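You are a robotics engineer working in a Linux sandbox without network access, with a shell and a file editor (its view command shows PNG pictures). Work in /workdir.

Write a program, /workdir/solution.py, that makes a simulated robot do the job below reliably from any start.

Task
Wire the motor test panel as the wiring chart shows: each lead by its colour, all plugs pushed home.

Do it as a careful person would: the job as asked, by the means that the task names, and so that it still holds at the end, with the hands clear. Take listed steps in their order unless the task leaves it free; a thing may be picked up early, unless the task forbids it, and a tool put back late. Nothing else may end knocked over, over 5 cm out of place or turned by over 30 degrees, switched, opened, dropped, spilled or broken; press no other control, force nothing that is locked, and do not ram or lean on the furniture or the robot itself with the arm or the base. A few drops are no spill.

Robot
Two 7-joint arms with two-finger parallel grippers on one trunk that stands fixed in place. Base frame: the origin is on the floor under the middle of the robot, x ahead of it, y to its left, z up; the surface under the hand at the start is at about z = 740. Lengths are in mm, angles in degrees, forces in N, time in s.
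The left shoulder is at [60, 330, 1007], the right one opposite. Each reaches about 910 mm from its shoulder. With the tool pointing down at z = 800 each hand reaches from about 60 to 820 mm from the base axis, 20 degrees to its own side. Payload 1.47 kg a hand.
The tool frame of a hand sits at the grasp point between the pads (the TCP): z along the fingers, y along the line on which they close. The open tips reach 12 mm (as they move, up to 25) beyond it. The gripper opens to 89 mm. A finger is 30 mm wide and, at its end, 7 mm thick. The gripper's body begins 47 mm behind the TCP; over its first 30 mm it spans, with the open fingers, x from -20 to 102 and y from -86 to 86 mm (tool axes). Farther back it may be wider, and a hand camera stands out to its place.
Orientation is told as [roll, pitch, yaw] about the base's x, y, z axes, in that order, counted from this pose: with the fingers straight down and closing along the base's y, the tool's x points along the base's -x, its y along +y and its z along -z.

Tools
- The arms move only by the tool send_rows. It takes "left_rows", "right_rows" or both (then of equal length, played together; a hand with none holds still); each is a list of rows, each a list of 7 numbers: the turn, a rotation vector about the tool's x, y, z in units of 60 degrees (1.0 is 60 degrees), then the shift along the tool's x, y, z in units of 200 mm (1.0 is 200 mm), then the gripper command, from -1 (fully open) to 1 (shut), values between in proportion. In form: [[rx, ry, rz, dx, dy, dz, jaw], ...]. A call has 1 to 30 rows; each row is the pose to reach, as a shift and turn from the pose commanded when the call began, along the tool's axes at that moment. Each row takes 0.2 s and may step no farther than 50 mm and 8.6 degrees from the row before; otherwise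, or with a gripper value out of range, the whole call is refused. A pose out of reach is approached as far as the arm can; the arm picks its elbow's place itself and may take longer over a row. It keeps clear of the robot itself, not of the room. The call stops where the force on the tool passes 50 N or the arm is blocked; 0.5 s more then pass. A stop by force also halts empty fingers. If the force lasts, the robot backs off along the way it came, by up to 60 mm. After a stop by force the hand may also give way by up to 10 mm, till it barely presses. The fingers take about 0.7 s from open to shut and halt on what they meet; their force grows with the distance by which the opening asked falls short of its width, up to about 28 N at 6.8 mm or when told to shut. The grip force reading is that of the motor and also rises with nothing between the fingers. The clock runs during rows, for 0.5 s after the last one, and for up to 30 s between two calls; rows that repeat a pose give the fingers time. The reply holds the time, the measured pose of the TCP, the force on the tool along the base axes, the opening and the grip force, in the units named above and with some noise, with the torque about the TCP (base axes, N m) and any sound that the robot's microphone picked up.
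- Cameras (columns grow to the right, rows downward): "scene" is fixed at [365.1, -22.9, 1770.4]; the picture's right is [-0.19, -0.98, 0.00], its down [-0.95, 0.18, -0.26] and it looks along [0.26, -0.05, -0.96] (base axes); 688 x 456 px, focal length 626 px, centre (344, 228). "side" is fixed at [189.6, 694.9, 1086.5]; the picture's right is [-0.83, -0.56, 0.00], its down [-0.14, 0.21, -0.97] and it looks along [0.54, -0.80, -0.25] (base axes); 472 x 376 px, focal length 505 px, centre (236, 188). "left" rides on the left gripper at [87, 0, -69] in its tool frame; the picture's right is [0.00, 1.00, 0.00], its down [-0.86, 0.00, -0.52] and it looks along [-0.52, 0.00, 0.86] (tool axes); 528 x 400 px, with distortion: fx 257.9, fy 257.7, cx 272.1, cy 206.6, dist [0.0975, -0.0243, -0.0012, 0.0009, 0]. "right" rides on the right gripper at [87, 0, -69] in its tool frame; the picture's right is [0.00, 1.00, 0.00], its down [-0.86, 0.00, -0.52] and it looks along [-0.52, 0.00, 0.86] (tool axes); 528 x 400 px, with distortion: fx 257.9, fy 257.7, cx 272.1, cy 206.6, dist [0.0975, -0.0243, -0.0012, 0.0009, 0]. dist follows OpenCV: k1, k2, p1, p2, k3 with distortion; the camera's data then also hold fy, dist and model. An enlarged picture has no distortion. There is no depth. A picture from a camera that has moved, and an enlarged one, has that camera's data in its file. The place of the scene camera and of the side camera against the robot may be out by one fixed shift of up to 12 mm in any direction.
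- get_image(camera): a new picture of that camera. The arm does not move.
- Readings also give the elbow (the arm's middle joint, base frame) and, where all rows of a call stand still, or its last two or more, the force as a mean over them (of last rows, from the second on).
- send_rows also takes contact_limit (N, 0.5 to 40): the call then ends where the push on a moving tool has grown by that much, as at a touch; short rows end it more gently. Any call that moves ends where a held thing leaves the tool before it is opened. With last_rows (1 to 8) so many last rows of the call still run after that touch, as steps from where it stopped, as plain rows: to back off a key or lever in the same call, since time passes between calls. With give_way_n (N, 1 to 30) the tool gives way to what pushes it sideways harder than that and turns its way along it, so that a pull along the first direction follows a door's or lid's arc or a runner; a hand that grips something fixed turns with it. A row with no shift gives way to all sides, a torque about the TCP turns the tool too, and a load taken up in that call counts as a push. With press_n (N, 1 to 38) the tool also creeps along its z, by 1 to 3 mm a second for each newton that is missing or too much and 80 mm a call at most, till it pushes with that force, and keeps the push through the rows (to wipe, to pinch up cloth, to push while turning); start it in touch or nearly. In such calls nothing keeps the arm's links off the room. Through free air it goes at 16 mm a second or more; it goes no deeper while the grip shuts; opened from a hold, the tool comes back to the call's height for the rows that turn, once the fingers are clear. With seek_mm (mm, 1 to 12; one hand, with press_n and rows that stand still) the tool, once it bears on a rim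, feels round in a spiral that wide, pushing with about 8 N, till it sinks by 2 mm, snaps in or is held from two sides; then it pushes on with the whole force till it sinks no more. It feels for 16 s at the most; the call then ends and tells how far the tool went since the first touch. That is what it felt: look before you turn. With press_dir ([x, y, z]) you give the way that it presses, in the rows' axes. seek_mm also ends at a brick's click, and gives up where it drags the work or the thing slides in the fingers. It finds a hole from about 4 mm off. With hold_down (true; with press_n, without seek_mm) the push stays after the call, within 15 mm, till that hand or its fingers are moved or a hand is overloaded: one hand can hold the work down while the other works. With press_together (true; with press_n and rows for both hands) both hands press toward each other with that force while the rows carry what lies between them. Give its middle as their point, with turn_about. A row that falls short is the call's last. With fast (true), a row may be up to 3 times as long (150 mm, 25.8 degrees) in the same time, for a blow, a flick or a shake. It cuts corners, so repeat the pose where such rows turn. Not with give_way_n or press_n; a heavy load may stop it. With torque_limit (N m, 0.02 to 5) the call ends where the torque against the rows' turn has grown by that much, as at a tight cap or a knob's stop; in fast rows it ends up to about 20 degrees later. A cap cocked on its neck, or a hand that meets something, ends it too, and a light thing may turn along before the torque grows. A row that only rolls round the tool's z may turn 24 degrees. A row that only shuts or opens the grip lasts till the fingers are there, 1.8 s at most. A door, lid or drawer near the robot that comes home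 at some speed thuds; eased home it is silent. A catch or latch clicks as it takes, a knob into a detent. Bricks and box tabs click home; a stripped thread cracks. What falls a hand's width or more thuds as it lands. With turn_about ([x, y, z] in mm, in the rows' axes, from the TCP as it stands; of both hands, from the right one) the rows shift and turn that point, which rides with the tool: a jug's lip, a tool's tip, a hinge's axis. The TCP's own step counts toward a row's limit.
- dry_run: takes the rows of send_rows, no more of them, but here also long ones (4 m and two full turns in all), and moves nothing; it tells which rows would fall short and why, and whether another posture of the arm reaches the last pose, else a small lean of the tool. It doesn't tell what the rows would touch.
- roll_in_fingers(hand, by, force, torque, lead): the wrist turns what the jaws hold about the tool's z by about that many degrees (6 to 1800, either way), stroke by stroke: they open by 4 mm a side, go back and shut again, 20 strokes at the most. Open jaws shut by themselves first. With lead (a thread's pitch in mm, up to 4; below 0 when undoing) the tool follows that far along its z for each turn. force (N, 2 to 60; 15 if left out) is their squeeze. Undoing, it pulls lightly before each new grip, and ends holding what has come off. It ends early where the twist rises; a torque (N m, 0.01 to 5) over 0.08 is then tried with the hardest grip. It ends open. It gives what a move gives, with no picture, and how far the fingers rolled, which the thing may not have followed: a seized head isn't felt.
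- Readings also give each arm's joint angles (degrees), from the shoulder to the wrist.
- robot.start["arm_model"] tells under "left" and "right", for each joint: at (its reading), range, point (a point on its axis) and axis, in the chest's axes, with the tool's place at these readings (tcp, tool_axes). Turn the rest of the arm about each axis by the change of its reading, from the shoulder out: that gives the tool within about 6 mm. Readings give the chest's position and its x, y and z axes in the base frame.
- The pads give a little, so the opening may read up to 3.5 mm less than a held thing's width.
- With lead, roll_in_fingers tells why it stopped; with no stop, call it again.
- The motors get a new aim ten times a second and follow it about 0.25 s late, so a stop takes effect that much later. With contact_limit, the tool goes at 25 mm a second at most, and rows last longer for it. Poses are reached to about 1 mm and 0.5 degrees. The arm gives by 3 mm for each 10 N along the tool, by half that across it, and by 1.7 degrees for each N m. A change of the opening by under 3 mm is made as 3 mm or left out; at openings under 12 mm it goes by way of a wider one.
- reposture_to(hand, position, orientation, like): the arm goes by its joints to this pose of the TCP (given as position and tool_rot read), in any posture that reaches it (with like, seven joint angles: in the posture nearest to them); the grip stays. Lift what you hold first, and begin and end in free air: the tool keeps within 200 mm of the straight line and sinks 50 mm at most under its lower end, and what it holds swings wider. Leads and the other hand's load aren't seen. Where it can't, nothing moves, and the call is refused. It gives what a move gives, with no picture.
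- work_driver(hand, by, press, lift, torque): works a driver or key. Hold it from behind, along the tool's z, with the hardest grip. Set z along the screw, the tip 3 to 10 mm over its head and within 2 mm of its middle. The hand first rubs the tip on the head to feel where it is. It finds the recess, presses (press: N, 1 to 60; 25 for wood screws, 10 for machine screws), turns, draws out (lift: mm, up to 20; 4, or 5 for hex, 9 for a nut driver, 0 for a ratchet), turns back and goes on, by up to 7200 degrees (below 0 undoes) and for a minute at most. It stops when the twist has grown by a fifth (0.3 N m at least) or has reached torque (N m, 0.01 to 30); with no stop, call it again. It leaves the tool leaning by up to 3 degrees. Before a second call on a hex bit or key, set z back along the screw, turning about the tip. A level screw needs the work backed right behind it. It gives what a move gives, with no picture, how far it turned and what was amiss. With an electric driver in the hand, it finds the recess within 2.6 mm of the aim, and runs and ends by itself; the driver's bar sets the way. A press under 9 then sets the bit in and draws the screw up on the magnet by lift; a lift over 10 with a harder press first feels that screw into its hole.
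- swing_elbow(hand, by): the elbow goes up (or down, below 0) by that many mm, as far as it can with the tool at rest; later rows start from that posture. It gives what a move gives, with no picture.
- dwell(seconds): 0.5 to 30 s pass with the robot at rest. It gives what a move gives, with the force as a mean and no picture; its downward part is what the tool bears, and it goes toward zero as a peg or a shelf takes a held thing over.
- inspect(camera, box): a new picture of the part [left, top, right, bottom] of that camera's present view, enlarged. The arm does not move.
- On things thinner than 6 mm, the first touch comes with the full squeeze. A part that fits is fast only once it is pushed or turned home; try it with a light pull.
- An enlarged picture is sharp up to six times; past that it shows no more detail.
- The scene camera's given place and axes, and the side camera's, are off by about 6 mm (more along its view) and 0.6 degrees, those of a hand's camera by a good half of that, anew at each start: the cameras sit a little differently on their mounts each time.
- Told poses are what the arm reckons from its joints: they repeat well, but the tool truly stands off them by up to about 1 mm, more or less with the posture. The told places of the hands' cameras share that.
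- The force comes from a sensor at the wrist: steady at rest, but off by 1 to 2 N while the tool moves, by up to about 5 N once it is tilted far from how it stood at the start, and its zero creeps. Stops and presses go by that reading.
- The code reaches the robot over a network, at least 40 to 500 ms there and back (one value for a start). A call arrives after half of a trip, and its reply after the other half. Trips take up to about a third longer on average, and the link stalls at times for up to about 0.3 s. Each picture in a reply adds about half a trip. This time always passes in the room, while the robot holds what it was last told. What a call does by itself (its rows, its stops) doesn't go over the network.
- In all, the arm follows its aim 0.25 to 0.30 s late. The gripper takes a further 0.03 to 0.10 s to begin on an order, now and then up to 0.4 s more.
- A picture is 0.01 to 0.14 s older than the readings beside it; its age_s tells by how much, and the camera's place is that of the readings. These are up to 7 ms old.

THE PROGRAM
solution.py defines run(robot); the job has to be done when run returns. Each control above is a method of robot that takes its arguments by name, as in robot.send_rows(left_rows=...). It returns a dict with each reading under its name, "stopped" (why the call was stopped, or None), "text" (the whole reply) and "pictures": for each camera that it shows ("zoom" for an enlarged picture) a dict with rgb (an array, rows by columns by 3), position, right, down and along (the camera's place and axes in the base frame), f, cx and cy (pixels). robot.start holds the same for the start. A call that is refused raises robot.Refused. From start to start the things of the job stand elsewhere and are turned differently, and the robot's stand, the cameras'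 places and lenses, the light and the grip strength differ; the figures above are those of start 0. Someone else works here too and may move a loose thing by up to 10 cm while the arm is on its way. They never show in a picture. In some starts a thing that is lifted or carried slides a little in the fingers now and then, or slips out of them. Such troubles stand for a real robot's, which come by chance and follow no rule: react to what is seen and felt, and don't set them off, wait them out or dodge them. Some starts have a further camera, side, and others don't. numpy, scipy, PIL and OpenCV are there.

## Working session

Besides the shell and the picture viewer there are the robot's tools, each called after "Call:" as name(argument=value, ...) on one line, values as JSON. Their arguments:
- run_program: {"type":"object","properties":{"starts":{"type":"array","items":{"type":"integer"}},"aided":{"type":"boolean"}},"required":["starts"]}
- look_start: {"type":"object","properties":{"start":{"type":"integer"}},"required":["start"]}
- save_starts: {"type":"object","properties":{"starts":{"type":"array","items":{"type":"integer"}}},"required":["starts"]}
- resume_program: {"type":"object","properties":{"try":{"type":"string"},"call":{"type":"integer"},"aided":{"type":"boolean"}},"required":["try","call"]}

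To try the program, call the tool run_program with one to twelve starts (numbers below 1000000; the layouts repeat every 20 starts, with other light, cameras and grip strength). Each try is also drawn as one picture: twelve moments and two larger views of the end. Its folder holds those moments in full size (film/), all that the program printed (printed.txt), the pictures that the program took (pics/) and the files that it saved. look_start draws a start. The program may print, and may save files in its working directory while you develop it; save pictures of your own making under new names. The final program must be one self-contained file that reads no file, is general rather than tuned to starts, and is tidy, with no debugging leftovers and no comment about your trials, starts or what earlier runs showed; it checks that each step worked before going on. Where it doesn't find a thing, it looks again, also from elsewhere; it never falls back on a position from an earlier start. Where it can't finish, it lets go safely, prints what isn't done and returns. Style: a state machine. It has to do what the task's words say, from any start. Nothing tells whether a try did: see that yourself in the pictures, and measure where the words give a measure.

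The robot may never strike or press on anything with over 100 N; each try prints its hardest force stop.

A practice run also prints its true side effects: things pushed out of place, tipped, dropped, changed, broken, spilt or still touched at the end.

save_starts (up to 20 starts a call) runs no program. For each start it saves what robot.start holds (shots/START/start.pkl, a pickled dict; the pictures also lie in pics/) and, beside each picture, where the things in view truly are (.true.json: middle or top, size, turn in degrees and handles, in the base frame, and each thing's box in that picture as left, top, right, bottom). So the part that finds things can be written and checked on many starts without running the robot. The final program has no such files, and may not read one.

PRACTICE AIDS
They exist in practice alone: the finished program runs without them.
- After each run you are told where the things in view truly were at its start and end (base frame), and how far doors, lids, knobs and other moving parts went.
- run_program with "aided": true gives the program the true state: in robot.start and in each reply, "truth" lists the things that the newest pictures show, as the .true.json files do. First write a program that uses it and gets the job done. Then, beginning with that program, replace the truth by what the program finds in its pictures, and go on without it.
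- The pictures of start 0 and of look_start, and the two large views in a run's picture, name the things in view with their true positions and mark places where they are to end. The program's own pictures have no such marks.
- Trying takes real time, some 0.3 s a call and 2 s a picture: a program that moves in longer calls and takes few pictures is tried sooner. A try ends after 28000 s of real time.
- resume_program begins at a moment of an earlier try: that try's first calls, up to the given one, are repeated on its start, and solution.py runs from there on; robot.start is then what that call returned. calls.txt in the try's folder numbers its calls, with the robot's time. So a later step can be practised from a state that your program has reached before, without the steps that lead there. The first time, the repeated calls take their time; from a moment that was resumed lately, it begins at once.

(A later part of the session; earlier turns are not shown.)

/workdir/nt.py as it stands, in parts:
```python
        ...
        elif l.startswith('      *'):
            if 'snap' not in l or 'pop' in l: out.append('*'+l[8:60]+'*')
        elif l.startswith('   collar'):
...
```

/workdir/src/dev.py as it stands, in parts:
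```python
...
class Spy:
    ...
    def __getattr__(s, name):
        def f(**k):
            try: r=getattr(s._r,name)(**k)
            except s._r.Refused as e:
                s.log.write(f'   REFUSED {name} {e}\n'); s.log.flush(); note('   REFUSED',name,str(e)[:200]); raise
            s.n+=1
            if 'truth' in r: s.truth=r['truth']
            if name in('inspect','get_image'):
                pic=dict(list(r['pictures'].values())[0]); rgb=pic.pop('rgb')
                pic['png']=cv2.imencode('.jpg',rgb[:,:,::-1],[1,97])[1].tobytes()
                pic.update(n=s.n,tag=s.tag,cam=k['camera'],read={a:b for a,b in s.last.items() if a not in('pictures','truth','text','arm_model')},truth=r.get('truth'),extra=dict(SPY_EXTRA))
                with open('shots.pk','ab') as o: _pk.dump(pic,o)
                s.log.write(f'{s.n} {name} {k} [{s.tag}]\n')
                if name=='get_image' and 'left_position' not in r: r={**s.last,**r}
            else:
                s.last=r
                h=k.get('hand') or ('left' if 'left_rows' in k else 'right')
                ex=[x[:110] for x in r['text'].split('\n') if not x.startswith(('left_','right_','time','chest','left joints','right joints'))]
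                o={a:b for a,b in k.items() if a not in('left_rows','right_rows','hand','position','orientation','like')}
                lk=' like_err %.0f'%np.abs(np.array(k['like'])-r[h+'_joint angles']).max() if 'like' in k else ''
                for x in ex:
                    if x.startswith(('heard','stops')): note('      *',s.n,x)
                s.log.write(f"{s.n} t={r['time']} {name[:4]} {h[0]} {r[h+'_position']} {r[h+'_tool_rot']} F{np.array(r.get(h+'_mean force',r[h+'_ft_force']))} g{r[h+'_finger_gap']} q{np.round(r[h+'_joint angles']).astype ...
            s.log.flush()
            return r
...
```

```bash
cd /workdir && grep -h "refit" runs/018_start{0,1,2,3}/notes.txt | sed 's/   refit//; s/moved \[[^]]*\]//' | cut -c1-120 | awk 'NR%2==0' | head -70
```

```text
 0.86  flat False at [ 616.8 -257.3  747.6] h-133 p-5 err [-0.2  0.7  1.6] tilt 87
 0.86  flat False at [ 535.3 -256.   749.9] h-139 p-5 err [0.3 1.  3.9] tilt 86
 0.86  flat False at [ 498.7 -224.9  748.7] h-153 p-5 err [0.7 1.1 2.7] tilt 86
 0.86  flat False at [ 537.  -267.4  748.7] h-138 p-4 err [0.  0.6 2.7] tilt 86
 0.80  flat False at [532.4 210.8 748.7] h-169 p-1 err [1.4 0.8 2.7] tilt 90
 0.85  flat True at [442.3 179.3 746.5] h-171 p0 err [1.3 0.3 0.5] tilt 90
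 0.79  flat False at [687.2 -33.  789.1] h146 p-8 err [1.2 1.  0.1] tilt 83
 0.83  flat True at [ 671.  -274.7  747.1] h163 p-0 err [-0.   0.3  1.1] tilt 90
 0.86  flat False at [ 476.6 -144.9  752.3] h-143 p-13 err [1.6 0.1 4.3] tilt 78
 0.85  flat True at [ 423.3 -147.1  747.7] h-152 p-1 err [ 1.3 -0.1  1.7] tilt 90
 0.84  flat True at [515.8 121.1 744.8] h84 p-0 err [ 0.8  0.1 -1.2] tilt 90
 0.80  flat False at [ 563.2 -329.8  747.3] h157 p10 err [0.2 0.2 1.3] tilt 90
 0.80  flat False at [ 564.7 -328.2  747.8] h157 p9 err [-0.3  0.8  1.8] tilt 90
 0.80  flat False at [ 566.4 -325.9  747.5] h157 p8 err [0.4 0.1 1.5] tilt 90
 0.84  flat True at [ 560.7 -246.8  746.9] h-147 p-5 err [ 0.7  0.2 -0.1] tilt 86
 0.86  flat True at [ 545.  -450.9  746.3] h-146 p-0 err [0.  1.1 0.3] tilt 90
 0.85  flat True at [ 368.  -244.7  746.8] h156 p-1 err [-0.   0.3  0.8] tilt 90
 0.69  flat True at [428.3 172.  744.8] h161 p-1 err [-0.7 -0.  -1.2] tilt 90
 0.85  flat True at [ 556.8 -299.2  747.7] h-166 p0 err [-0.2 -0.2  1.7] tilt 90
 0.86  flat False at [ 370.6 -207.4  746.6] h-131 p-10 err [-0.4 -0.4 -1.4] tilt 80
 0.86  flat True at [ 362.6 -159.2  746.1] h-139 p-0 err [-0.4 -0.2  0.1] tilt 90
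 0.82  flat True at [ 318.  -142.3  746.2] h-157 p-1 err [ 1.  -0.3  0.2] tilt 90
 0.85  flat True at [417.3 -18.7 745.7] h-107 p-0 err [ 0.3 -0.7 -0.3] tilt 90
 0.83  flat True at [ 363.2 -202.3  746.9] h-148 p0 err [ 0.2 -0.3  0.9] tilt 90
 0.84  flat True at [ 358.7 -164.4  746.9] h-139 p-3 err [ 0.7 -0.4 -0.1] tilt 86
 0.85  flat False at [ 278.8 -127.3  749.1] h165 p-16 err [ 0.8 -0.3  0.1] tilt 74
 0.84  flat True at [278.6 -86.3 746.7] h129 p-2 err [-0.4  0.7  0.7] tilt 90
 0.85  flat True at [306.6 -16.8 747. ] h93 p-2 err [0.6 0.2 1. ] tilt 90
 0.85  flat True at [306.1 -14.8 746.9] h84 p-2 err [0.1 0.2 0.9] tilt 90
 0.86  flat True at [375.   12.4 746.2] h46 p-2 err [ 1.  -0.6  0.2] tilt 90
 0.85  flat True at [342.8  40.8 746.6] h-136 p-2 err [-0.2 -0.2  0.6] tilt 90
 0.84  flat False at [ 454.5 -242.5  748.6] h-167 p-2 err [-0.5  0.5  2.6] tilt 90
 0.86  flat True at [ 442.3 -202.8  746.4] h-136 p-1 err [-0.7  0.2  0.4] tilt 90
 0.86  flat False at [ 351.6 -114.3  748.7] h-106 p-9 err [-0.4 -1.3  0.7] tilt 81
 0.78  flat True at [475.6 422.6 746.1] h145 p0 err [-0.4  0.6  0.1] tilt 90
 0.86  flat True at [ 388.7 -124.7  747. ] h-157 p-0 err [-0.3  0.3  1. ] tilt 90
 0.83  flat True at [519.9 240.7 746.6] h177 p0 err [-1.1  0.7  0.6] tilt 90
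 0.84  flat False at [401.6 252.4 748.8] h112 p-15 err [-0.4  0.4  0.8] tilt 75
 0.84  flat False at [352.1 241.9 747.1] h129 p-9 err [0.1 0.9 0.1] tilt 82
 0.78  flat True at [327.2 208.7 747. ] h141 p-5 err [-0.8  0.7  0. ] tilt 85
 0.86  flat True at [ 604.3 -355.3  747.9] h-145 p-2 err [-0.7 -0.3  1.9] tilt 90
 0.85  flat False at [ 465.6 -203.4  748.8] h-134 p-12 err [-1.4 -0.4  0.8] tilt 77
 0.86  flat False at [ 413.8 -134.1  748.3] h-152 p-16 err [-0.2 -0.1  0.3] tilt 75
 0.85  flat False at [ 411.7 -134.5  748.3] h-153 p-15 err [-0.3 -0.5  0.3] tilt 75
 0.81  flat True at [315.4 161.8 746.5] h158 p-5 err [-0.6  0.8 -0.5] tilt 85
 0.76  flat False at [314.6 161.7 747.3] h157 p-5 err [-1.4  0.7  0.3] tilt 85
 0.86  flat False at [ 410.5 -136.8  748.8] h-153 p-15 err [-0.5  0.2  0.8] tilt 75
 0.85  flat False at [ 409.6 -136.4  748.5] h-153 p-12 err [-0.4 -0.4  0.5] tilt 78
 0.86  flat False at [ 378.6 -132.   747.6] h-152 p-6 err [-0.4 -0.   0.6] tilt 85
 0.85  flat True at [ 408.  -167.6  747. ] h-149 p-1 err [0.  0.4 1. ] tilt 90
 0.86  flat True at [ 431.3 -185.4  747.3] h-152 p-3 err [ 0.3 -0.4  1.3] tilt 87
 0.83  flat True at [ 430.7 -185.6  746.9] h-152 p-4 err [-0.3 -0.6  0.9] tilt 87
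 0.81  flat True at [ 379.8 -158.8  747.1] h-165 p-2 err [-1.2  0.2  1.1] tilt 88
 0.84  flat True at [380.8 325.4 747.9] h-153 p-1 err [-0.2 -0.6  1.9] tilt 90
 0.68  flat False at [449.1 201.2 747.4] h131 p-9 err [0.1 0.2 0.4] tilt 82
 0.84  flat True at [384.1 -77.2 746.3] h-174 p-0 err [ 0.1 -0.2  0.3] tilt 90
 0.84  flat False at [414.7   2.8 748.1] h103 p-7 err [-0.3  0.8  1.1] tilt 83
 0.82  flat False at [577.5 225.6 749.1] h154 p2 err [-0.5 -0.4  3.1] tilt 90
 0.78  flat True at [524.1 291.7 746.4] h134 p0 err [-0.9 -0.3  0.4] tilt 90
 0.81  flat True at [403.4 164.2 747. ] h147 p0 err [-0.6  0.2  1. ] tilt 90
 0.86  flat False at [ 513.3 -362.2  749.1] h-151 p-1 err [ 0.3 -0.2  3.1] tilt 90
 0.86  flat True at [ 512.9 -270.5  747.5] h-163 p-1 err [-0.1 -0.5  1.5] tilt 90
```

```bash
cd /workdir && python3 nt.py 018_start4 018_start5 018_start7 018_start9 018_start12 018_start13 | grep -v ^FINAL | sed 's/seat \S* OK \S*/OK/; s/stopped in row . (\(.\)[a-z]* hand): the//; s/refit 0... notflat;/NF/g' | grep -v -E "^#[0-9]+ \w+: [lr] a[345]5 [^;]*; OK $" | cut -c1-260
```

```text
===== 018_start4

#176 black: x l a45 c5.2(1.2) [531, 249, 746] h164 SUPPLY IN (414,209, 130); NF l a90/29.5 c8.5(1.1) [532, 248, 749] h164 ('LAY', 484,160, 180) MOTOR OUT (419,278, 110); LAY#206 LET_GO#213 
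#296 black: r a90/29.5 c4.5(0.0) [471, 13, 748] h118 ('LAY', 424,100, 158) MOTOR OUT; NF LAY#317 LET_GO#323 
#327 black: r a55 c1.0(0.0) [452, 69, 746] h125 MOTOR OUT; NF r a90/29.5 c5.8(0.0) [452, 68, 748] h125 ('LAY', 454,130, 158) MOTOR OUT; NF LAY#353 LET_GO#359 
#363 black: r a90/29.5 c4.0(0.0) [467, 116, 747] h125 ('LAY', 484,160, 135) MOTOR OUT; NF LAY#384 LET_GO#390 
#394 black: r a55 c1.1(0.0) [506, 112, 745] h109 MOTOR OUT; NF r a90/29.5 c3.8(0.0) [506, 112, 749] h110 ('LAY', 514,190, 112) MOTOR OUT; NF LAY#421 LET_GO#427 
#431 black: r a55 c1.1(0.0) [521, 122, 746] h91 MOTOR OUT; NF 
#446 black: 
#446 blue: r a90/29.5 c9.1(3.2) [648, -294, 746] h-179 ('LAY', 574,-349, -135) METER IN (311,-272, -160); LAY#468 LET_GO#474 
#478 blue: r a45 c5.9(2.3) [576, -349, 746] h-155 METER IN (336,-327, -150); NF r a90/29.5 c9.0(2.9) [576, -349, 750] h-155 ('LAY', 514,-349, -135) METER IN (640,-502, -90); LAY#510 LET_GO#516 
#651 yellow: l a90/29.5 c9.5(3.3) [656, 137, 747] h-176 ('LAY', 424,70, 180) FUSE OUT (314,117, 130); short 2.0 LAY#672 LET_GO#678 
#682 yellow: l a35 c3.3(1.7) [441, 67, 746] h-122 LAMP IN (295,95, 170); NF l a90/29.5 c6.7(0.9) [441, 67, 752] h-122 ('LAY', 394,100, -135) FUSE OUT (314,117, 130); NF LAY#706 LET_GO#712 
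#716 yellow: x x x x l a45 c2.6(0.8) [417, 103, 746] h-139 FUSE OUT (314,117, 130); NF l a90/29.5 c6.6(0.8) [417, 104, 752] h-139 ('LAY', 394,40, -158) FUSE OUT (314,117, 130); NF LAY#750 LET_GO#756 
#760 yellow: l a35 c2.9(0.8) [397, 39, 746] h-148 FUSE OUT (314,117, 130); *789 heard: thud* OK 
#834 yellow: l a90/29.5 c4.6(0.0) [388, 56, 746] h-145 ('LAY', 334,10, 158) LAMP IN; NF short 4.2 gap 0.0 LET_GO#852 
#855 yellow: l a35 c4.0(1.8) [391, 49, 746] h-135 LAMP IN; NF r a90/40 c7.0(1.9) [392, 49, 750] h-135 ('LAY', 334,10, 158) LAMP IN; NF short 5.4 LET_GO#882 
#885 yellow: l a35 c1.8(0.2) [392, 49, 746] h-135 LAMP IN; NF r a90/19 c6.0(0.8) [392, 49, 750] h-134 ('LAY', 334,10, 158) LAMP IN; NF short 5.5 LET_GO#913 
#916 yellow: l a35 c5.2(3.4) [392, 47, 747] h-134 LAMP IN; NF l a90/50 c10.4(4.6) [392, 47, 750] h-133 ('LAY', 334,-19, 158) LAMP IN; NF LAY#942 LET_GO#948 
#952 yellow: 
#952 green: r a90/29.5 c5.9(1.2) [531, -246, 751] h-124 ('LAY', 514,-349, -112) METER OUT (295,-255, -170); NF r a90/19 c6.3(1.4) [531, -247, 750] h-125 ('LAY', 514,-349, -112) METER OUT (295,-255, -170); NF LET_GO#983 
#986 green: r a90/29.5 c9.2(3.1) [498, -259, 746] h-95 ('LAY', 454,-259, -90) MOTOR IN (314,-277, -130); LAY#1013 LET_GO#1019 
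#1023 green: r a45 c4.1(1.4) [457, -260, 746] h-111 METER OUT (295,-255, -170); [travel stopped 5 33  force on the tool ch] PUT_BACK#1054 LET_GO#1056 
#1060 green: r a35 c2.7(1.2) [434, -283, 746] h-112 MOTOR IN (364,-312, -120); r a45 c3.0(1.3) [434, -283, 747] h-111 MOTOR IN (314,-277, -130); *1092 heard: thud* [travel stopped 9 33  held thing left the ] PUT_BACK#1095 LET_GO#1095 
#1098 green: r a35 c2.5(1.4) [377, -338, 746] h-179 METER OUT (295,-255, -170); gap 12.5 [travel stopped 5 33  force on the tool ch] PUT_BACK#1131 LET_GO#1134 
#1138 green: 
#1138 black: l a90/29.5 c4.2(0.0) [399, 31, 746] h170 ('LAY', 424,70, 180) MOTOR OUT; NF LAY#1159 LET_GO#1165 
#1169 black: x x x x x x x l a90/29.5 c4.4(0.0) [424, 68, 747] h150 ('LAY', 424,130, 158) MOTOR OUT; NF LAY#1200 LET_GO#1208 
#1212 black: x x x x x x r a90/29.5 c3.7(0.0) [434, 119, 746] h133 ('LAY', 454,160, 135) MOTOR OUT; NF LAY#1244 LET_GO#1250 
#1254 black: x x r a90/29.5 c3.9(0.0) [475, 121, 745] h116 ('LAY', 424,130, 112) MOTOR OUT; NF gap 12.5 LAY#1277 LET_GO#1283 
#1287 black: r a90/29.5 c3.8(0.0) [455, 99, 745] h126 ('LAY', 454,160, 135) MOTOR OUT; NF gap 12.5 LAY#1308 LET_GO#1314 
#1318 black: x x x x x x x x x x x x r a90/29.5 c3.9(0.0) [469, 128, 747] h117 ('LAY', 424,130, 112) MOTOR OUT; NF LAY#1361 LET_GO#1367 
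#1371 black: r a90/29.5 c3.8(0.0) [455, 100, 745] h126 ('LAY', 454,160, 135) MOTOR OUT; NF gap 12.5 LAY#1392 LET_GO#1398 
#1402 black: 
#1402 yellow: r a35 c1.0(0.0) [340, -34, 746] h-153 LAMP IN; gap 12.5 OK 
#1468 green: x r a35 c2.2(0.8) [372, -341, 746] h-166 METER OUT (311,-314, -160); [travel stopped 5 33  force on the tool ch] PUT_BACK#1501
===== 018_start5

#44 red: r a90/29.5 c6.7(1.1) [575, -268, 748] h-175 ('LAY', 497,-250, 158) SUPPLY OUT (473,-330, -110); LAY#66 LET_GO#73 
#150 red: r a35 c1.4(0.0) [506, -230, 747] h-144 FUSE IN; NF r a90/29.5 c4.1(0.0) [507, -230, 750] h-144 ('LAY', 407,-220, -135) FUSE IN; LAY#176 LET_GO#182 
#250 black: x x x x x l a35 c3.9(1.6) [393, 166, 747] h-150 MOTOR OUT (367,376, 110); OK 
#589 yellow: r a90/29.5 c4.7(0.0) [447, 182, 753] h131 ('LAY', 374,198, 112) LAMP IN; NF gap 9.0 LET_GO#611 
#614 yellow: r a90/40 c6.8(1.7) [447, 180, 750] h132 ('LAY', 374,198, 112) LAMP IN; NF gap 10.2 LET_GO#637 
#641 yellow: r a90/19 c6.7(1.8) [448, 180, 751] h132 ('LAY', 374,198, 112) LAMP IN; NF LAY#666 LET_GO#672 
#676 yellow: r a45 c4.2(3.6) [382, 190, 747] h135 LAMP IN; NF r a90/29.5 c6.8(2.5) [382, 190, 749] h135 ('LAY', 344,168, 112) LAMP IN; NF LAY#703 LET_GO#709 
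#713 yellow: r a45 c3.9(3.3) [353, 160, 747] h145 LAMP IN; NF r a90/29.5 c6.2(2.0) [352, 160, 748] h145 ('LAY', 314,138, 135) LAMP IN; NF LAY#739 LET_GO#745 
#749 yellow: 
#749 green: r a55 c9.2(3.5) [574, -365, 747] h178 METER OUT (324,-321, -140); LET_GO#805 
#808 green: x r a55 c3.7(2.0) [466, -166, 746] h-159 METER OUT (246,-36, 170); [travel stopped 9 33  force on the tool ch] PUT_BACK#835 LET_GO#839 
#844 green: r a55 c6.2(2.5) [503, -169, 747] h-124 METER OUT (289,-271, -150); refit 0.38; 
#856 green: l a90/29.5 c10.5(3.3) [505, -171, 748] h-121 ('LAY', 407,-220, -135) MOTOR IN (266,-179, -130); LAY#878 LET_GO#885 
#889 green: x l a35 c6.4(3.9) [411, -221, 748] h-111 MOTOR IN (266,-179, -130); NF l a90/29.5 c8.1(2.5) [411, -220, 750] h-110 ('LAY', 376,-191, -112) MOTOR IN (266,-179, -130); LAY#918 LET_GO#924 
#928 green: r a45 c3.5(1.7) [378, -190, 748] h-113 METER OUT (247,-157, -170); [travel stopped 9 33  force on the tool ch] PUT_BACK#957 LET_GO#960 
#965 green: 
#965 yellow: r a90/29.5 c4.7(0.0) [333, 124, 748] h157 ('LAY', 314,78, 135) LAMP IN; NF LAY#987 LET_GO#993 
#997 yellow: r a35 c1.3(0.0) [318, 77, 747] h172 LAMP IN; r a45 c0.6(0.0) [318, 78, 746] h171 LAMP IN; NF r a90/29.5 c4.5(0.0) [319, 78, 749] h171 ('LAY', 314,138, 135) LAMP IN; NF LAY#1027 LET_GO#1033 
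#1037 yellow: r a35 c1.1(0.0) [327, 130, 748] h155 LAMP IN; NF r a90/29.5 c4.6(0.0) [328, 130, 750] h154 ('LAY', 314,78, 135) LAMP IN; NF LAY#1064 LET_GO#1070 
#1074 yellow: r a35 c1.3(0.0) [318, 76, 747] h171 LAMP IN; 
#1088 yellow: 
#1088 green: l a45 c3.4(1.0) [377, -192, 748] h-109 MOTOR IN (266,-179, -130); gap 12.5 [travel stopped 9 33  force on the tool cha] PUT_BACK#1114 LET_GO#1117 
#1122 green: x r a35 c3.2(1.6) [386, -189, 748] h-59 METER OUT (247,-157, -170); gap 12.5 [travel stopped 9 33  force on the tool ch] PUT_BACK#1152 LET_GO#1156 
#1161 green: r a55 c4.1(1.9) [386, -188, 748] h-69 METER OUT (263,-216, -160); [travel stopped 9 33  force on the tool ch] PUT_BACK#1190 LET_GO#1197 
#1202 green: l a45 c6.0(3.3) [386, -182, 748] h-89 MOTOR IN (266,-179, -130); NF l a90/29.5 c8.3(2.0) [385, -182, 749] h-89 ('LAY', 406,-100, -67) METER OUT (289,-271, -150); LAY#1229 LET_GO#1235 
#1239 green: l a55 c5.4(2.9) [407, -99, 748] h-113 MOTOR IN (317,-213, -120); l a90/29.5 c8.0(2.8) [407, -100, 748] h-113 ('LAY', 346,-131, -112) MOTOR IN (266,-179, -130); LAY#1267 LET_GO#1273 
#1277 green: 
#1277 yellow: l a35 c1.3(0.0) [318, 76, 747] h172 LAMP IN; NF r a90/29.5 c5.2(0.0) [319, 77, 750] h172 ('LAY', 315,18, 135) LAMP IN; NF LAY#1304 LET_GO#1310 
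#1314 yellow: r a35 c1.5(0.0) [319, 18, 748] h180 LAMP IN; NF r a90/29.5 c5.4(0.0) [319, 19, 748] h180 ('LAY', 315,-41, 158) LAMP IN; LAY#1340 LET_GO#1346 
#1350 yellow: r a35 c1.9(0.0) [326, -42, 748] h-162 LAMP IN; r a45 c1.3(0.0) [326, -42, 747] h-162 LAMP IN; OK 
#1423 green: l a35 c3.2(1.2) [349, -130, 747] h-112 MOTOR IN (266,-179, -130); NF l a90/29.5 c5.8(1.2) [350, -130, 750] h-112 ('LAY', 316,-101, -135) MOTOR IN (266,-179, -130); LAY#1453 LET_GO#1459 
#1463 green: l a35 c3.7(2.3) [323, -102, 747] h-113 MOTOR IN (266,-179, -130); [travel stopped 9 33  force on the tool cha] PUT_BACK#1490 LET_GO#1493 
#1497 green:
===== 018_start7

#106 red: r a55 c2.4(0.0) [555, -136, 748] h-151 FUSE IN; NF l a90/29.5 c4.2(0.0) [554, -136, 753] h-150 ('LAY', 475,-140, -112) FUSE IN; NF LAY#135 LET_GO#141 
#145 red: l a35 c0.2(0.0) [476, -140, 747] h-131 FUSE IN; l a45 c0.4(0.0) [476, -139, 748] h-131 FUSE IN; NF l a90/29.5 c5.6(0.0) [477, -140, 748] h-131 ('LAY', 505,-170, -135) FUSE IN; LAY#178 LET_GO#184 
#253 black: l a55 c4.6(1.1) [500, 397, 747] h-153 MOTOR OUT (413,401, 120); p(2.6,0) OK 
#327 black: l a90/29.5 c4.5(0.0) [529, 236, 749] h142 ('LAY', 473,249, 112) SUPPLY IN; NF *349 stops so far: 1, the hardest at 50 N* *350 stops so far: 1, the hardest at 50 N* LAY#351 *352 stops so far: 1, the hardest at 50 N* *353 stops so far: 1, the hardest
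#361 black: *362 stops so far: 1, the hardest at 50 N* *363 stops so far: 1, the hardest at 50 N* l a45 c1.1(0.0) [472, 247, 747] h133 SUPPLY IN; *369 stops so far: 1, the hardest at 50 N* *370 stops so far: 1, the hardest at 50 N* *371 stops so far: 1, the ha
#425 blue: *426 stops so far: 1, the hardest at 50 N* *427 stops so far: 1, the hardest at 50 N* *428 stops so far: 1, the hardest at 50 N* l a55 c5.7(3.1) [486, -41, 747] h-161 METER IN (344,56, 170); *435 stops so far: 1, the hardest at 50 N* *436 stops so f
#495 blue: *496 stops so far: 1, the hardest at 50 N* *497 stops so far: 1, the hardest at 50 N* *498 stops so far: 1, the hardest at 50 N* l a55 c2.4(0.0) [524, 34, 747] h90 LAMP OUT; *504 stops so far: 1, the hardest at 50 N* *505 stops so far: 1, the hardes
#561 yellow: *562 stops so far: 1, the hardest at 50 N* *563 stops so far: 1, the hardest at 50 N* *564 stops so far: 1, the hardest at 50 N* l a55 c4.1(2.1) [608, 247, 748] h-157 FUSE OUT (468,327, 110); *571 stops so far: 1, the hardest at 50 N* *572 stops s
#588 yellow: *589 stops so far: 1, the hardest at 50 N* *590 stops so far: 1, the hardest at 50 N* l a55 c5.0(2.8) [608, 248, 747] h-157 FUSE OUT (413,301, 120); *597 stops so far: 1, the hardest at 50 N* *598 stops so far: 1, the hardest at 50 N* *600 stops s
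#622 yellow: *623 stops so far: 1, the hardest at 50 N* *624 stops so far: 1, the hardest at 50 N* l a35 c4.7(2.3) [506, 250, 748] h-162 LAMP IN (359,303, 160); *631 stops so far: 1, the hardest at 50 N* *632 stops so far: 1, the hardest at 50 N* *634 stops so
#641 yellow: *642 stops so far: 1, the hardest at 50 N* *643 stops so far: 1, the hardest at 50 N* l a45 c4.1(1.6) [509, 279, 748] h-152 LAMP IN (344,123, -170); *650 stops so far: 1, the hardest at 50 N* *651 stops so far: 1, the hardest at 50 N* *653 stops s
#667 yellow: 
#667 green: *668 stops so far: 1, the hardest at 50 N* *669 stops so far: 1, the hardest at 50 N* *670 stops so far: 1, the hardest at 50 N* r a55 c7.3(2.3) [595, -323, 747] h-176 METER OUT (345,-106, -170); *677 stops so far: 1, the hardest at 50 N* *678 stop
#704 green: *705 stops so far: 2, the hardest at 50 N* *706 stops so far: 2, the hardest at 50 N* r a55 c9.5(2.1) [580, -264, 747] h176 METER OUT (387,-221, -150); *713 stops so far: 2, the hardest at 50 N* *714 stops so far: 2, the hardest at 50 N* *715 stops
#786 green: *787 stops so far: 2, the hardest at 50 N* *788 stops so far: 2, the hardest at 50 N* r a55 c6.4(0.0) [566, -126, 747] h-148 MOTOR IN; *794 stops so far: 2, the hardest at 50 N* *795 stops so far: 2, the hardest at 50 N* *797 stops so far: 2, the h
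#824 green: *825 stops so far: 2, the hardest at 50 N* *826 stops so far: 2, the hardest at 50 N* *827 stops so far: 2, the hardest at 50 N* *828 stops so far: 2, the hardest at 50 N* l a55 c2.3(0.0) [483, -114, 747] h-156 MOTOR IN; *834 stops so far: 2, the h
#863 green: *864 stops so far: 2, the hardest at 50 N* *865 stops so far: 2, the hardest at 50 N* *866 stops so far: 2, the hardest at 50 N* l a45 c2.5(0.0) [538, -150, 748] h-129 MOTOR IN; *872 stops so far: 2, the hardest at 50 N* *873 stops so far: 2, the h
#900 green: *901 stops so far: 2, the hardest at 50 N* *902 stops so far: 2, the hardest at 50 N* *903 stops so far: 2, the hardest at 50 N* l a45 c2.2(0.0) [505, -130, 747] h-139 MOTOR IN; *909 stops so far: 2, the hardest at 50 N* *910 stops so far: 2, the h
#915 green: 
#915 green: *916 stops so far: 2, the hardest at 50 N* *917 stops so far: 2, the hardest at 50 N* *918 stops so far: 2, the hardest at 50 N* l a45 c2.2(0.0) [505, -130, 747] h-139 MOTOR IN; *924 stops so far: 2, the hardest at 50 N* *925 stops so far: 2, the h
#978 yellow: *979 stops so far: 2, the hardest at 50 N* *980 stops so far: 2, the hardest at 50 N* l a55 c3.6(2.1) [511, 277, 748] h-152 FUSE OUT (363,266, 130); *987 stops so far: 2, the hardest at 50 N* *988 stops so far: 2, the hardest at 50 N* *989 stops s
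#1047 yellow: *1048 stops so far: 2, the hardest at 50 N* *1049 stops so far: 2, the hardest at 50 N* *1050 stops so far: 2, the hardest at 50 N* r a90/29.5 c4.5(0.0) [478, 198, 748] h153 ('LAY', 413,189, 135) LAMP IN; *1056 stops so far: 2, the hardest at 50 
#1078 yellow: *1079 stops so far: 2, the hardest at 50 N* *1080 stops so far: 2, the hardest at 50 N* *1081 stops so far: 2, the hardest at 50 N* l a45 c1.2(0.0) [430, 182, 747] h157 LAMP IN; *1087 stops so far: 2, the hardest at 50 N* *1088 stops so far: 2, t
===== 018_start9

#178 black: x x x x x x x x x x x l a45 c5.7(3.3) [488, 200, 746] h161 SUPPLY IN (311,-78, -160); short 1.7 p(2.6,0) LET_GO#262 
#265 black: x x x x x x x x x x x l a90/29.5 c7.1(1.4) [436, -66, 747] h-162 ('LAY', 365,-129, -158) SUPPLY IN (295,-19, -170); NF LAY#303 LET_GO#309 
#313 black: x x x x x l a45 c4.0(1.4) [435, -96, 747] h-167 SUPPLY IN (295,-19, -170); [travel stopped 9 33  force on the tool cha] PUT_BACK#345 LET_GO#348 
#353 black: x x x x x x x x x x x r a90/29.5 c8.7(3.0) [603, -154, 745] h-63 ('LAY', 544,-219, -67) MOTOR OUT (364,-253, -120); NF LAY#393 LET_GO#399 
#403 black: x x x x x r a90/29.5 c10.5(3.5) [526, -209, 747] h-159 ('LAY', 424,-189, 180) SUPPLY IN (414,-226, -130); LAY#428 LET_GO#435 
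#439 black: x x x x x r a35 c6.1(3.5) [433, -181, 747] h168 MOTOR OUT (314,-218, -130); [travel stopped 5 33  force on the tool ch] PUT_BACK#471 LET_GO#473 
#478 black: x x x x x r a45 c5.2(1.7) [433, -181, 747] h168 SUPPLY IN (295,-19, -170); [travel stopped 5 33  force on the tool ch] PUT_BACK#511 LET_GO#513 
#518 black: 
#518 blue: r a90/29.5 c8.4(2.1) [631, -184, 747] h166 ('LAY', 514,-219, 180) LAMP OUT (520,-235, -110); LAY#537 LET_GO#544 
#548 blue: r a55 c6.7(1.6) [520, -221, 746] h-177 METER IN (336,-227, -150); NF r a90/29.5 c8.0(1.6) [522, -221, 758] h-178 ('LAY', 424,-219, 180) METER IN (336,-227, -150); NF LAY#575 LET_GO#581 
#585 blue: r a45 c4.1(1.6) [426, -218, 747] h-178 METER IN (311,-172, -160); LET_GO#602 
#605 blue: r a35 c5.4(3.5) [426, -218, 747] h-178 METER IN (311,-172, -160); LET_GO#620 
#623 blue: r a55 c4.0(1.8) [426, -218, 747] h-178 METER IN (311,-172, -160); LET_GO#638 
#641 blue: r a35 c5.3(1.9) [442, -235, 747] h167 METER IN (336,-227, -150); p(2.6,0) OK 
#718 blue: l a45 c2.0(0.0) [395, -162, 746] h-148 LAMP OUT; p(2.6,0) OK 
#868 yellow: l a55 c1.8(0.0) [397, 57, 746] h179 FUSE OUT; NF l a90/29.5 c4.6(0.0) [397, 57, 748] h-180 ('LAY', 395,110, -158) FUSE OUT; NF LAY#893 LET_GO#899 
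#903 yellow: l a90/29.5 c4.8(0.0) [398, 111, 746] h167 ('LAY', 395,170, 180) FUSE OUT; NF LAY#921 LET_GO#927 
#995 green: r a55 c8.5(2.7) [585, -329, 747] h-180 METER OUT (371,-319, -140); p(2.6,0) OK 
#1074 green: r a90/29.5 c6.6(0.0) [552, -207, 747] h-147 ('LAY', 544,-279, -135) MOTOR IN; NF LAY#1093 LET_GO#1099 
#1103 green: r a55 c3.6(0.0) [545, -279, 747] h-135 MOTOR IN; p(2.6,0) OK 
#1177 black: x x x x x r a35 c8.3(2.8) [452, -161, 747] h-180 SUPPLY IN (295,-19, -170); [travel stopped 9 33  force on the tool ch] PUT_BACK#1210 LET_GO#1213 
#1218 black: x x x x x r a45 c11.6(4.4) [450, -162, 747] h-169 SUPPLY IN (295,-19, -170); [travel stopped 9 33  force on the tool ch] PUT_BACK#1249 LET_GO#1252 
#1257 black: x x x x x l a90/29.5 c11.3(2.8) [448, -163, 747] h-161 ('LAY', 395,-129, 180) SUPPLY IN (295,-19, -170); gap 12.4 LAY#1283 LET_GO#1289 
#1293 black: x x x x x r a35 c7.7(2.7) [395, -130, 747] h179 SUPPLY IN (295,-19, -170); gap 12.4 [travel stopped 5 33  force on the tool ch] PUT_BACK#1329 LET_GO#1331 
#1335 black: x x x x x r a45 c11.3(6.1) [393, -139, 746] h179 MOTOR OUT (420,-279, -110); [travel stopped 5 33  force on the tool ch] PUT_BACK#1368 LET_GO#1370 
#1375 black: x x x x r a55 c13.1(6.8) [394, -140, 747] h178 MOTOR OUT (420,-279, -110); [travel stopped 5 33  force on the tool ch] PUT_BACK#1403 LET_GO#1405 
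#1410 black: x x x x x r a90/29.5 c12.9(5.0) [394, -139, 746] h176 ('LAY', 365,-69, 158) MOTOR OUT (314,-218, -130); LAY#1433 LET_GO#1439 
#1443 black: 
#1443 black: x x x x x r a35 c6.8(2.0) [365, -69, 746] h157 SUPPLY IN (295,-19, -170); [travel stopped 5 33  force on the tool ch] PUT_BACK#1472 LET_GO#1474 
#1479 black: x x x x x r a45 c8.1(2.0) [363, -69, 746] h148 SUPPLY IN (295,-19, -170);
===== 018_start12

#175 black: l a45 c4.5(1.3) [418, 120, 747] h143 SUPPLY IN (363,258, 130); LET_GO#227 *230 heard: thud* 
#230 black: x x x x x l a90/29.5 c7.2(1.1) [479, 144, 750] h134 ('LAY', 463,239, 112) SUPPLY IN (413,293, 120); NF gap 0.0 LET_GO#256 
#259 black: x x x x x l a90/29.5 c11.0(4.3) [591, 28, 794] h128 ('LAY', 523,239, 90) MOTOR OUT (313,301, 120); NF LAY#290 LET_GO#296 
#300 black: l a35 c3.1(1.2) [526, 235, 746] h57 SUPPLY IN (413,293, 120); gap 12.3 OK 
#364 black: r a45 c0.5(0.0) [519, 167, 747] h102 MOTOR OUT; p(2.6,0) p(-2.6,0) p(1.3,2) p(-1.3,-2) p(-1.3,2) p(1.3,-2) p(5.2,0) p(-5.2,0) p(3.9,2) p(-3.9,-2) p(3.9,-2) p(-3.9,2) [enter failed [-0.6  1.1 -1.5] None] PUT_BACK#522 LET_GO#528 
#533 black: x r a55 c2.8(1.7) [519, 167, 746] h99 MOTOR OUT; NF l a90/29.5 c5.3(1.3) [518, 168, 748] h99 ('LAY', 463,239, 112) MOTOR OUT; NF gap 10.8 LAY#563 LET_GO#569 
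#573 black: r a55 c1.9(0.8) [528, 167, 747] h94 MOTOR OUT; NF l a90/29.5 c5.1(1.0) [527, 168, 747] h93 ('LAY', 463,239, 112) MOTOR OUT; NF gap 10.5 LAY#603 LET_GO#609 
#613 black: r a55 c2.3(1.2) [523, 169, 747] h94 MOTOR OUT; NF l a90/29.5 c5.9(1.7) [523, 170, 747] h92 ('LAY', 463,239, 112) MOTOR OUT; NF LAY#645 LET_GO#651 
#655 black: 
#718 blue: l a90/29.5 c5.4(0.0) [392, -129, 746] h-136 ('LAY', 374,-210, -158) LAMP OUT; gap 10.5 LAY#741 LET_GO#747 
#751 blue: l a90/29.5 c5.9(0.0) [421, -151, 747] h-114 ('LAY', 344,-210, -158) LAMP OUT; gap 10.5 LAY#772 LET_GO#778 
#782 blue: l a90/29.5 c5.2(0.0) [412, -142, 746] h-114 ('LAY', 344,-210, -158) LAMP OUT; gap 10.8 LAY#803 LET_GO#809 
#813 blue: l a90/29.5 c5.2(0.0) [412, -140, 747] h-114 ('LAY', 374,-210, -158) LAMP OUT; gap 12.3 LAY#835 LET_GO#841 
#845 blue: l a90/29.5 c5.6(0.0) [414, -168, 748] h-120 ('LAY', 404,-240, -158) LAMP OUT; LAY#866 LET_GO#872 
#876 blue: l a90/19 c6.3(0.0) [438, -183, 747] h-108 ('LAY', 374,-240, -158) LAMP OUT; LAY#901 LET_GO#908 
#912 blue: l a90/29.5 c5.7(0.0) [424, -160, 747] h-116 ('LAY', 404,-240, -158) LAMP OUT; LAY#933 LET_GO#939 
#943 blue: 
#943 yellow: l a90/29.5 c9.0(2.2) [605, 175, 747] h149 ('LAY', 433,209, 158) FUSE OUT (263,166, 130); gap 9.3 LET_GO#966 
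#969 yellow: l a90/40 c9.0(2.8) [604, 177, 747] h150 ('LAY', 553,269, 112) LAMP IN (320,309, 140); gap 8.7 LET_GO#991 
#994 yellow: l a90/19 c11.2(4.6) [582, 140, 747] h150 ('LAY', 433,209, 158) FUSE OUT (369,227, 110); NF gap 0.0 LET_GO#1017 
#1020 yellow: l a90/19 c12.9(5.7) [606, 178, 747] h149 ('LAY', 553,269, 112) LAMP IN (363,352, 130); LAY#1047 LET_GO#1054 
#1058 yellow: l a35 c4.3(2.6) [553, 270, 747] h128 LAMP IN (320,309, 140); p(2.6,0) OK 
#1275 green: l a90/29.5 c4.9(0.0) [380, -144, 747] h-142 ('LAY', 344,-210, 180) MOTOR IN; LAY#1297 LET_GO#1303 
#1370 black: l a90/29.5 c6.4(0.0) [529, 161, 747] h106 ('LAY', 463,239, 112) MOTOR OUT; NF LAY#1391 LET_GO#1398 
#1468 blue: l a90/29.5 c7.9(0.0) [431, -192, 747] h-112 ('LAY', 374,-240, -112) LAMP OUT; gap 10.5 LAY#1490 LET_GO#1496 
#1500 blue:
===== 018_start13

#173 black: l a90/29.5 c8.4(1.4) [587, 235, 746] h-180 ('LAY', 523,320, 135) SUPPLY IN (413,344, 120); LAY#194 LET_GO#200 
#296 black: x x x x x x x x x x x x x x x x x x l a90/29.5 c4.1(0.0) [476, 234, 746] h110 ('LAY', 433,260, 135) MOTOR OUT; NF short 3.9 gap 0.0 LET_GO#353 
#356 black: x x x x x x x r a45 c1.3(0.7) [478, 232, 747] h111 MOTOR OUT; NF l a90/40 c5.5(1.0) [477, 232, 748] h110 ('LAY', 403,260, 135) MOTOR OUT; NF LAY#396 LET_GO#402 
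#406 black: l a35 c2.0(1.8) [406, 259, 747] h124 MOTOR OUT; collar 3.6 OK 
#544 blue: l a90/29.5 c5.6(0.0) [296, -119, 746] h-161 ('LAY', 315,-160, -158) LAMP OUT; NF LAY#566 LET_GO#572 
#576 blue: l a90/29.5 c5.5(0.0) [315, -160, 746] h-154 ('LAY', 345,-189, -158) LAMP OUT; NF LAY#597 LET_GO#603 
#607 blue: l a90/29.5 c5.2(0.0) [344, -189, 746] h-150 ('LAY', 315,-130, -158) LAMP OUT; NF LAY#628 LET_GO#634 
#638 blue: l a90/29.5 c5.3(0.0) [315, -133, 746] h-167 ('LAY', 375,-159, -158) LAMP OUT; NF LAY#659 LET_GO#665 
#669 blue: r a35 c2.0(0.0) [369, -174, 746] h-156 LAMP OUT; NF l a90/29.5 c5.7(0.0) [369, -174, 748] h-155 ('LAY', 405,-219, -135) LAMP OUT; NF LAY#697 LET_GO#703 
#707 blue: l a35 c2.5(0.0) [406, -218, 747] h-134 LAMP OUT; NF 
#723 blue: 
#791 yellow: r a55 c1.2(0.0) [373, 148, 746] h139 LAMP IN; NF r a90/29.5 c3.7(0.0) [373, 149, 751] h137 ('LAY', 314,140, 135) LAMP IN; NF LAY#819 LET_GO#825 
#829 yellow: r a35 c0.4(0.0) [315, 141, 746] h150 LAMP IN; NF r a90/29.5 c3.8(0.0) [315, 140, 748] h150 ('LAY', 314,80, 135) LAMP IN; LAY#856 LET_GO#862 
#866 yellow: r a35 c0.6(0.0) [315, 81, 746] h166 LAMP IN; r a45 c0.4(0.0) [315, 81, 746] h167 LAMP IN; NF r a90/29.5 c4.0(0.0) [315, 81, 748] h167 ('LAY', 314,140, 135) LAMP IN; LAY#897 LET_GO#903 
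#907 yellow: 
#907 green: r a55 c10.4(3.6) [576, -385, 746] h172 METER OUT (416,-397, -120); NF r a90/29.5 c11.2(4.4) [576, -385, 749] h172 ('LAY', 555,-219, 135) MOTOR IN (265,-177, -130); LAY#938 LET_GO#946 
#1084 blue: l a35 c2.6(0.0) [406, -218, 747] h-133 LAMP OUT; gap 12.4 OK 
#1156 yellow: r a35 c1.5(0.0) [316, 126, 746] h147 LAMP IN; NF r a90/29.5 c4.4(0.0) [316, 126, 748] h147 ('LAY', 344,200, 112) LAMP IN; gap 12.4 LAY#1182 LET_GO#1188 
#1192 yellow: l a35 c0.6(0.0) [345, 196, 747] h120 LAMP IN; gap 12.4 OK CHECK#1257 
```

```bash
cd /workdir && sed -i "s/if x.startswith(('heard','stops'))/if x.startswith('heard') or 'passed its limit' in x/" src/dev.py && sed -i "s/if 'snap' not in l or 'pop' in l:/if ('snap' not in l or 'pop' in l) and 'stops so far' not in l:/" nt.py && cat > lg.sh <<'EOF'
# usage: lg.sh run from to
awk -v a=$2 -v b=$3 '($1+0>=a && $1+0<=b)' /workdir/runs/$1/log.txt | sed -E "s/ el\[[^]]*\]//; s/'stops so far[^']*',? ?//; s/stopped in row ([0-9]+) \([a-z]* hand\): the/STOP\1/; s/force on the tool changed by.*/touch/; s/'contact_limit'/cl/; s/\{'camera': //; s/ +/ /g" | cut -c1-${4:-190}
EOF
sh lg.sh 018_start7 343 351; echo; sh lg.sh 018_start7 567 586;  echo; sh lg.sh 018_start9 594 603
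```

```text
343 inspect 'left', 'box': [181, 119, 364, 258]} [TAKE]
344 t=600.9 send l [587.3, 228.8, 830.8] [-0.1, -9.3, -37.9] F[-0.4 -0.1 0.9] g25.6 q[ 60 30 -53 118 43 43 122] {cl: 5} 
345 inspect 'left', 'box': [90, 0, 318, 173]} [TAKE]
346 t=604.5 send l [524.7, 237.8, 816.1] [0.2, -9.0, -37.9] F[-0.3 -0.3 1. ] g25.6 q[ 70 21 -59 132 40 35 123] {cl: 5} 
347 t=607.5 send l [523.7, 239.0, 778.6] [0.2, -9.0, -37.9] F[-0.3 -0.3 1. ] g25.6 q[ 63 26 -51 132 49 31 116] {cl: 4} 
348 t=609.5 send l [524.6, 237.9, 771.3] [-0.1, -9.4, -37.8] F[-0.3 -0.6 0.9] g25.6 q[ 61 27 -49 132 51 31 114] {cl: 3} 
349 t=610.7 send l [524.5, 238.3, 771.7] [-0.1, -9.4, -37.3] F[-1.6 -0.3 3.8] g11.5 q[ 62 27 -49 132 51 31 115] ['STOP1 force on the tool passed its limit at 50 N (the readings are from afte
350 t=613.7 send l [524.1, 238.6, 816.6] [-0.1, -9.4, -37.3] F[-0.3 -0.4 0.6] g11.5 q[ 69 20 -59 133 40 34 123] {cl: 7} []
351 inspect 'left', 'box': [184, 182, 359, 315]} [TAKE]

567 inspect 'left', 'box': [0, 184, 285, 400]} [FIND]
568 inspect 'left', 'box': [243, 184, 528, 400]} [FIND]
569 inspect 'left', 'box': [224, 190, 315, 259]} [FIND]
570 inspect 'left', 'box': [257, 194, 348, 263]} [FIND]
571 t=1000.4 send l [581.3, 276.1, 980.9] [-0.2, 31.0, -150.0] F[ 0.6 -1.5 0.8] g25.6 q[-74 -30 80 129 18 33 29] []
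572 t=1003.0 repo l [630.9, 226.6, 1077.0] [-1.9, 21.9, 113.8] F[-0.3 0.4 1. ] g25.6 q[-41 14 51 93 7 65 -60] like_err 2 []
573 t=1005.5 repo l [617.6, 250.8, 816.8] [-0.1, 33.8, 23.0] F[-0.6 1.5 1. ] g25.6 q[ -12 59 27 57 -6 97 -147] like_err 1 []
574 inspect 'left', 'box': [176, 175, 367, 320]} [TAKE]
575 t=1009.1 send l [617.9, 250.2, 876.9] [-0.1, 33.7, 23.1] F[-0.4 1.7 1. ] g25.6 q[ -11 56 28 52 -5 104 -146] {cl: 5} []
576 inspect 'left', 'box': [201, 186, 343, 293]} [TAKE]
577 t=1012.0 send l [617.9, 250.3, 876.8] [-0.1, 33.8, 23.2] F[-0.3 1.7 0.9] g25.6 q[ -11 57 28 52 -5 104 -146] []
578 t=1013.9 repo l [608.2, 245.6, 817.8] [-0.1, 0.0, 23.2] F[0. 0.4 1.2] g25.6 q[ -39 42 57 105 -42 57 -121] like_err 1 []
579 inspect 'left', 'box': [181, 127, 360, 263]} [TAKE]
580 t=1017.6 send l [647.3, 295.4, 831.9] [-0.1, 0.0, 23.1] F[-0.1 0.3 1. ] g25.6 q[ -39 46 55 95 -42 62 -129] {cl: 5} []
581 inspect 'left', 'box': [88, 0, 333, 185]} [TAKE]
582 t=1021.2 send l [608.2, 246.1, 816.1] [-0.1, -0.1, 23.1] F[0. 0.6 1. ] g25.6 q[ -38 42 56 105 -42 56 -122] {cl: 5} []
583 t=1024.2 send l [607.7, 246.2, 776.3] [-0.1, 0.0, 23.1] F[0. 0.3 1.1] g25.6 q[ -36 46 52 106 -45 52 -120] {cl: 4} []
584 t=1026.0 send l [608.2, 246.2, 770.8] [0.4, -0.1, 23.1] F[0. 0.5 0.8] g25.6 q[ -35 46 51 105 -46 52 -119] {cl: 3} []
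585 t=1027.4 send l [608.5, 245.6, 772.3] [0.4, -0.2, 23.1] F[-0.5 -0. 3.4] g9.5 q[ -35 46 51 105 -46 52 -119] []
586 t=1029.1 send l [608.3, 245.8, 772.3] [0.4, -0.1, 23.1] F[-0.1 0.2 1.2] g25.6 q[ -35 46 51 105 -46 52 -119] []

594 t=1118.0 send r [414.9, -200.3, 980.9] [0.2, 30.8, 150.1] F[-0.9 -0.8 -0.5] g25.9 q[-46 16 98 124 127 -66 -71] 
595 t=1120.5 repo r [619.8, -81.4, 1105.0] [-64.1, 2.5, 110.0] F[-1.7 0.1 -0.8] g25.9 q[-66 -16 96 116 101 -3 5] like_err 3 
596 t=1122.9 repo r [618.4, -22.6, 972.5] [-20.9, -26.6, 90.0] F[-0.5 -0.5 -0.7] g25.9 q[-91 -42 101 105 76 55 76] like_err 0 
597 t=1125.4 repo r [438.9, -218.1, 816.2] [0.1, 43.3, 2.0] F[-0.6 -1.1 -0.6] g25.9 q[-114 -71 101 96 51 116 150] like_err 0 
598 inspect 'right', 'box': [174, 191, 373, 342]} [TAKE]
599 t=1129.6 send r [492.2, -185.3, 830.8] [0.2, 43.3, 2.3] F[-0.3 -0.8 -0.4] g25.9 q[-124 -72 104 77 54 122 158] {cl: 5} 
600 inspect 'right', 'box': [152, 133, 314, 256]} [TAKE]
601 t=1133.5 send r [439.7, -217.4, 815.7] [-0.2, 45.0, 2.1] F[-0.5 -0.6 -0.5] g25.9 q[-115 -72 102 93 51 118 150] {cl: 5} 
602 t=1136.6 send r [439.6, -217.2, 779.4] [-0.2, 45.1, 2.1] F[-0.1 -0.8 0. ] g25.9 q[-116 -75 105 94 54 115 150] {cl: 4} ['STOP11 touch
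603 t=1137.8 send r [439.6, -217.1, 779.4] [-0.1, 45.0, 2.1] F[-0.2 -0.9 -0.3] g25.9 q[-116 -75 105 94 54 115 150] 
```

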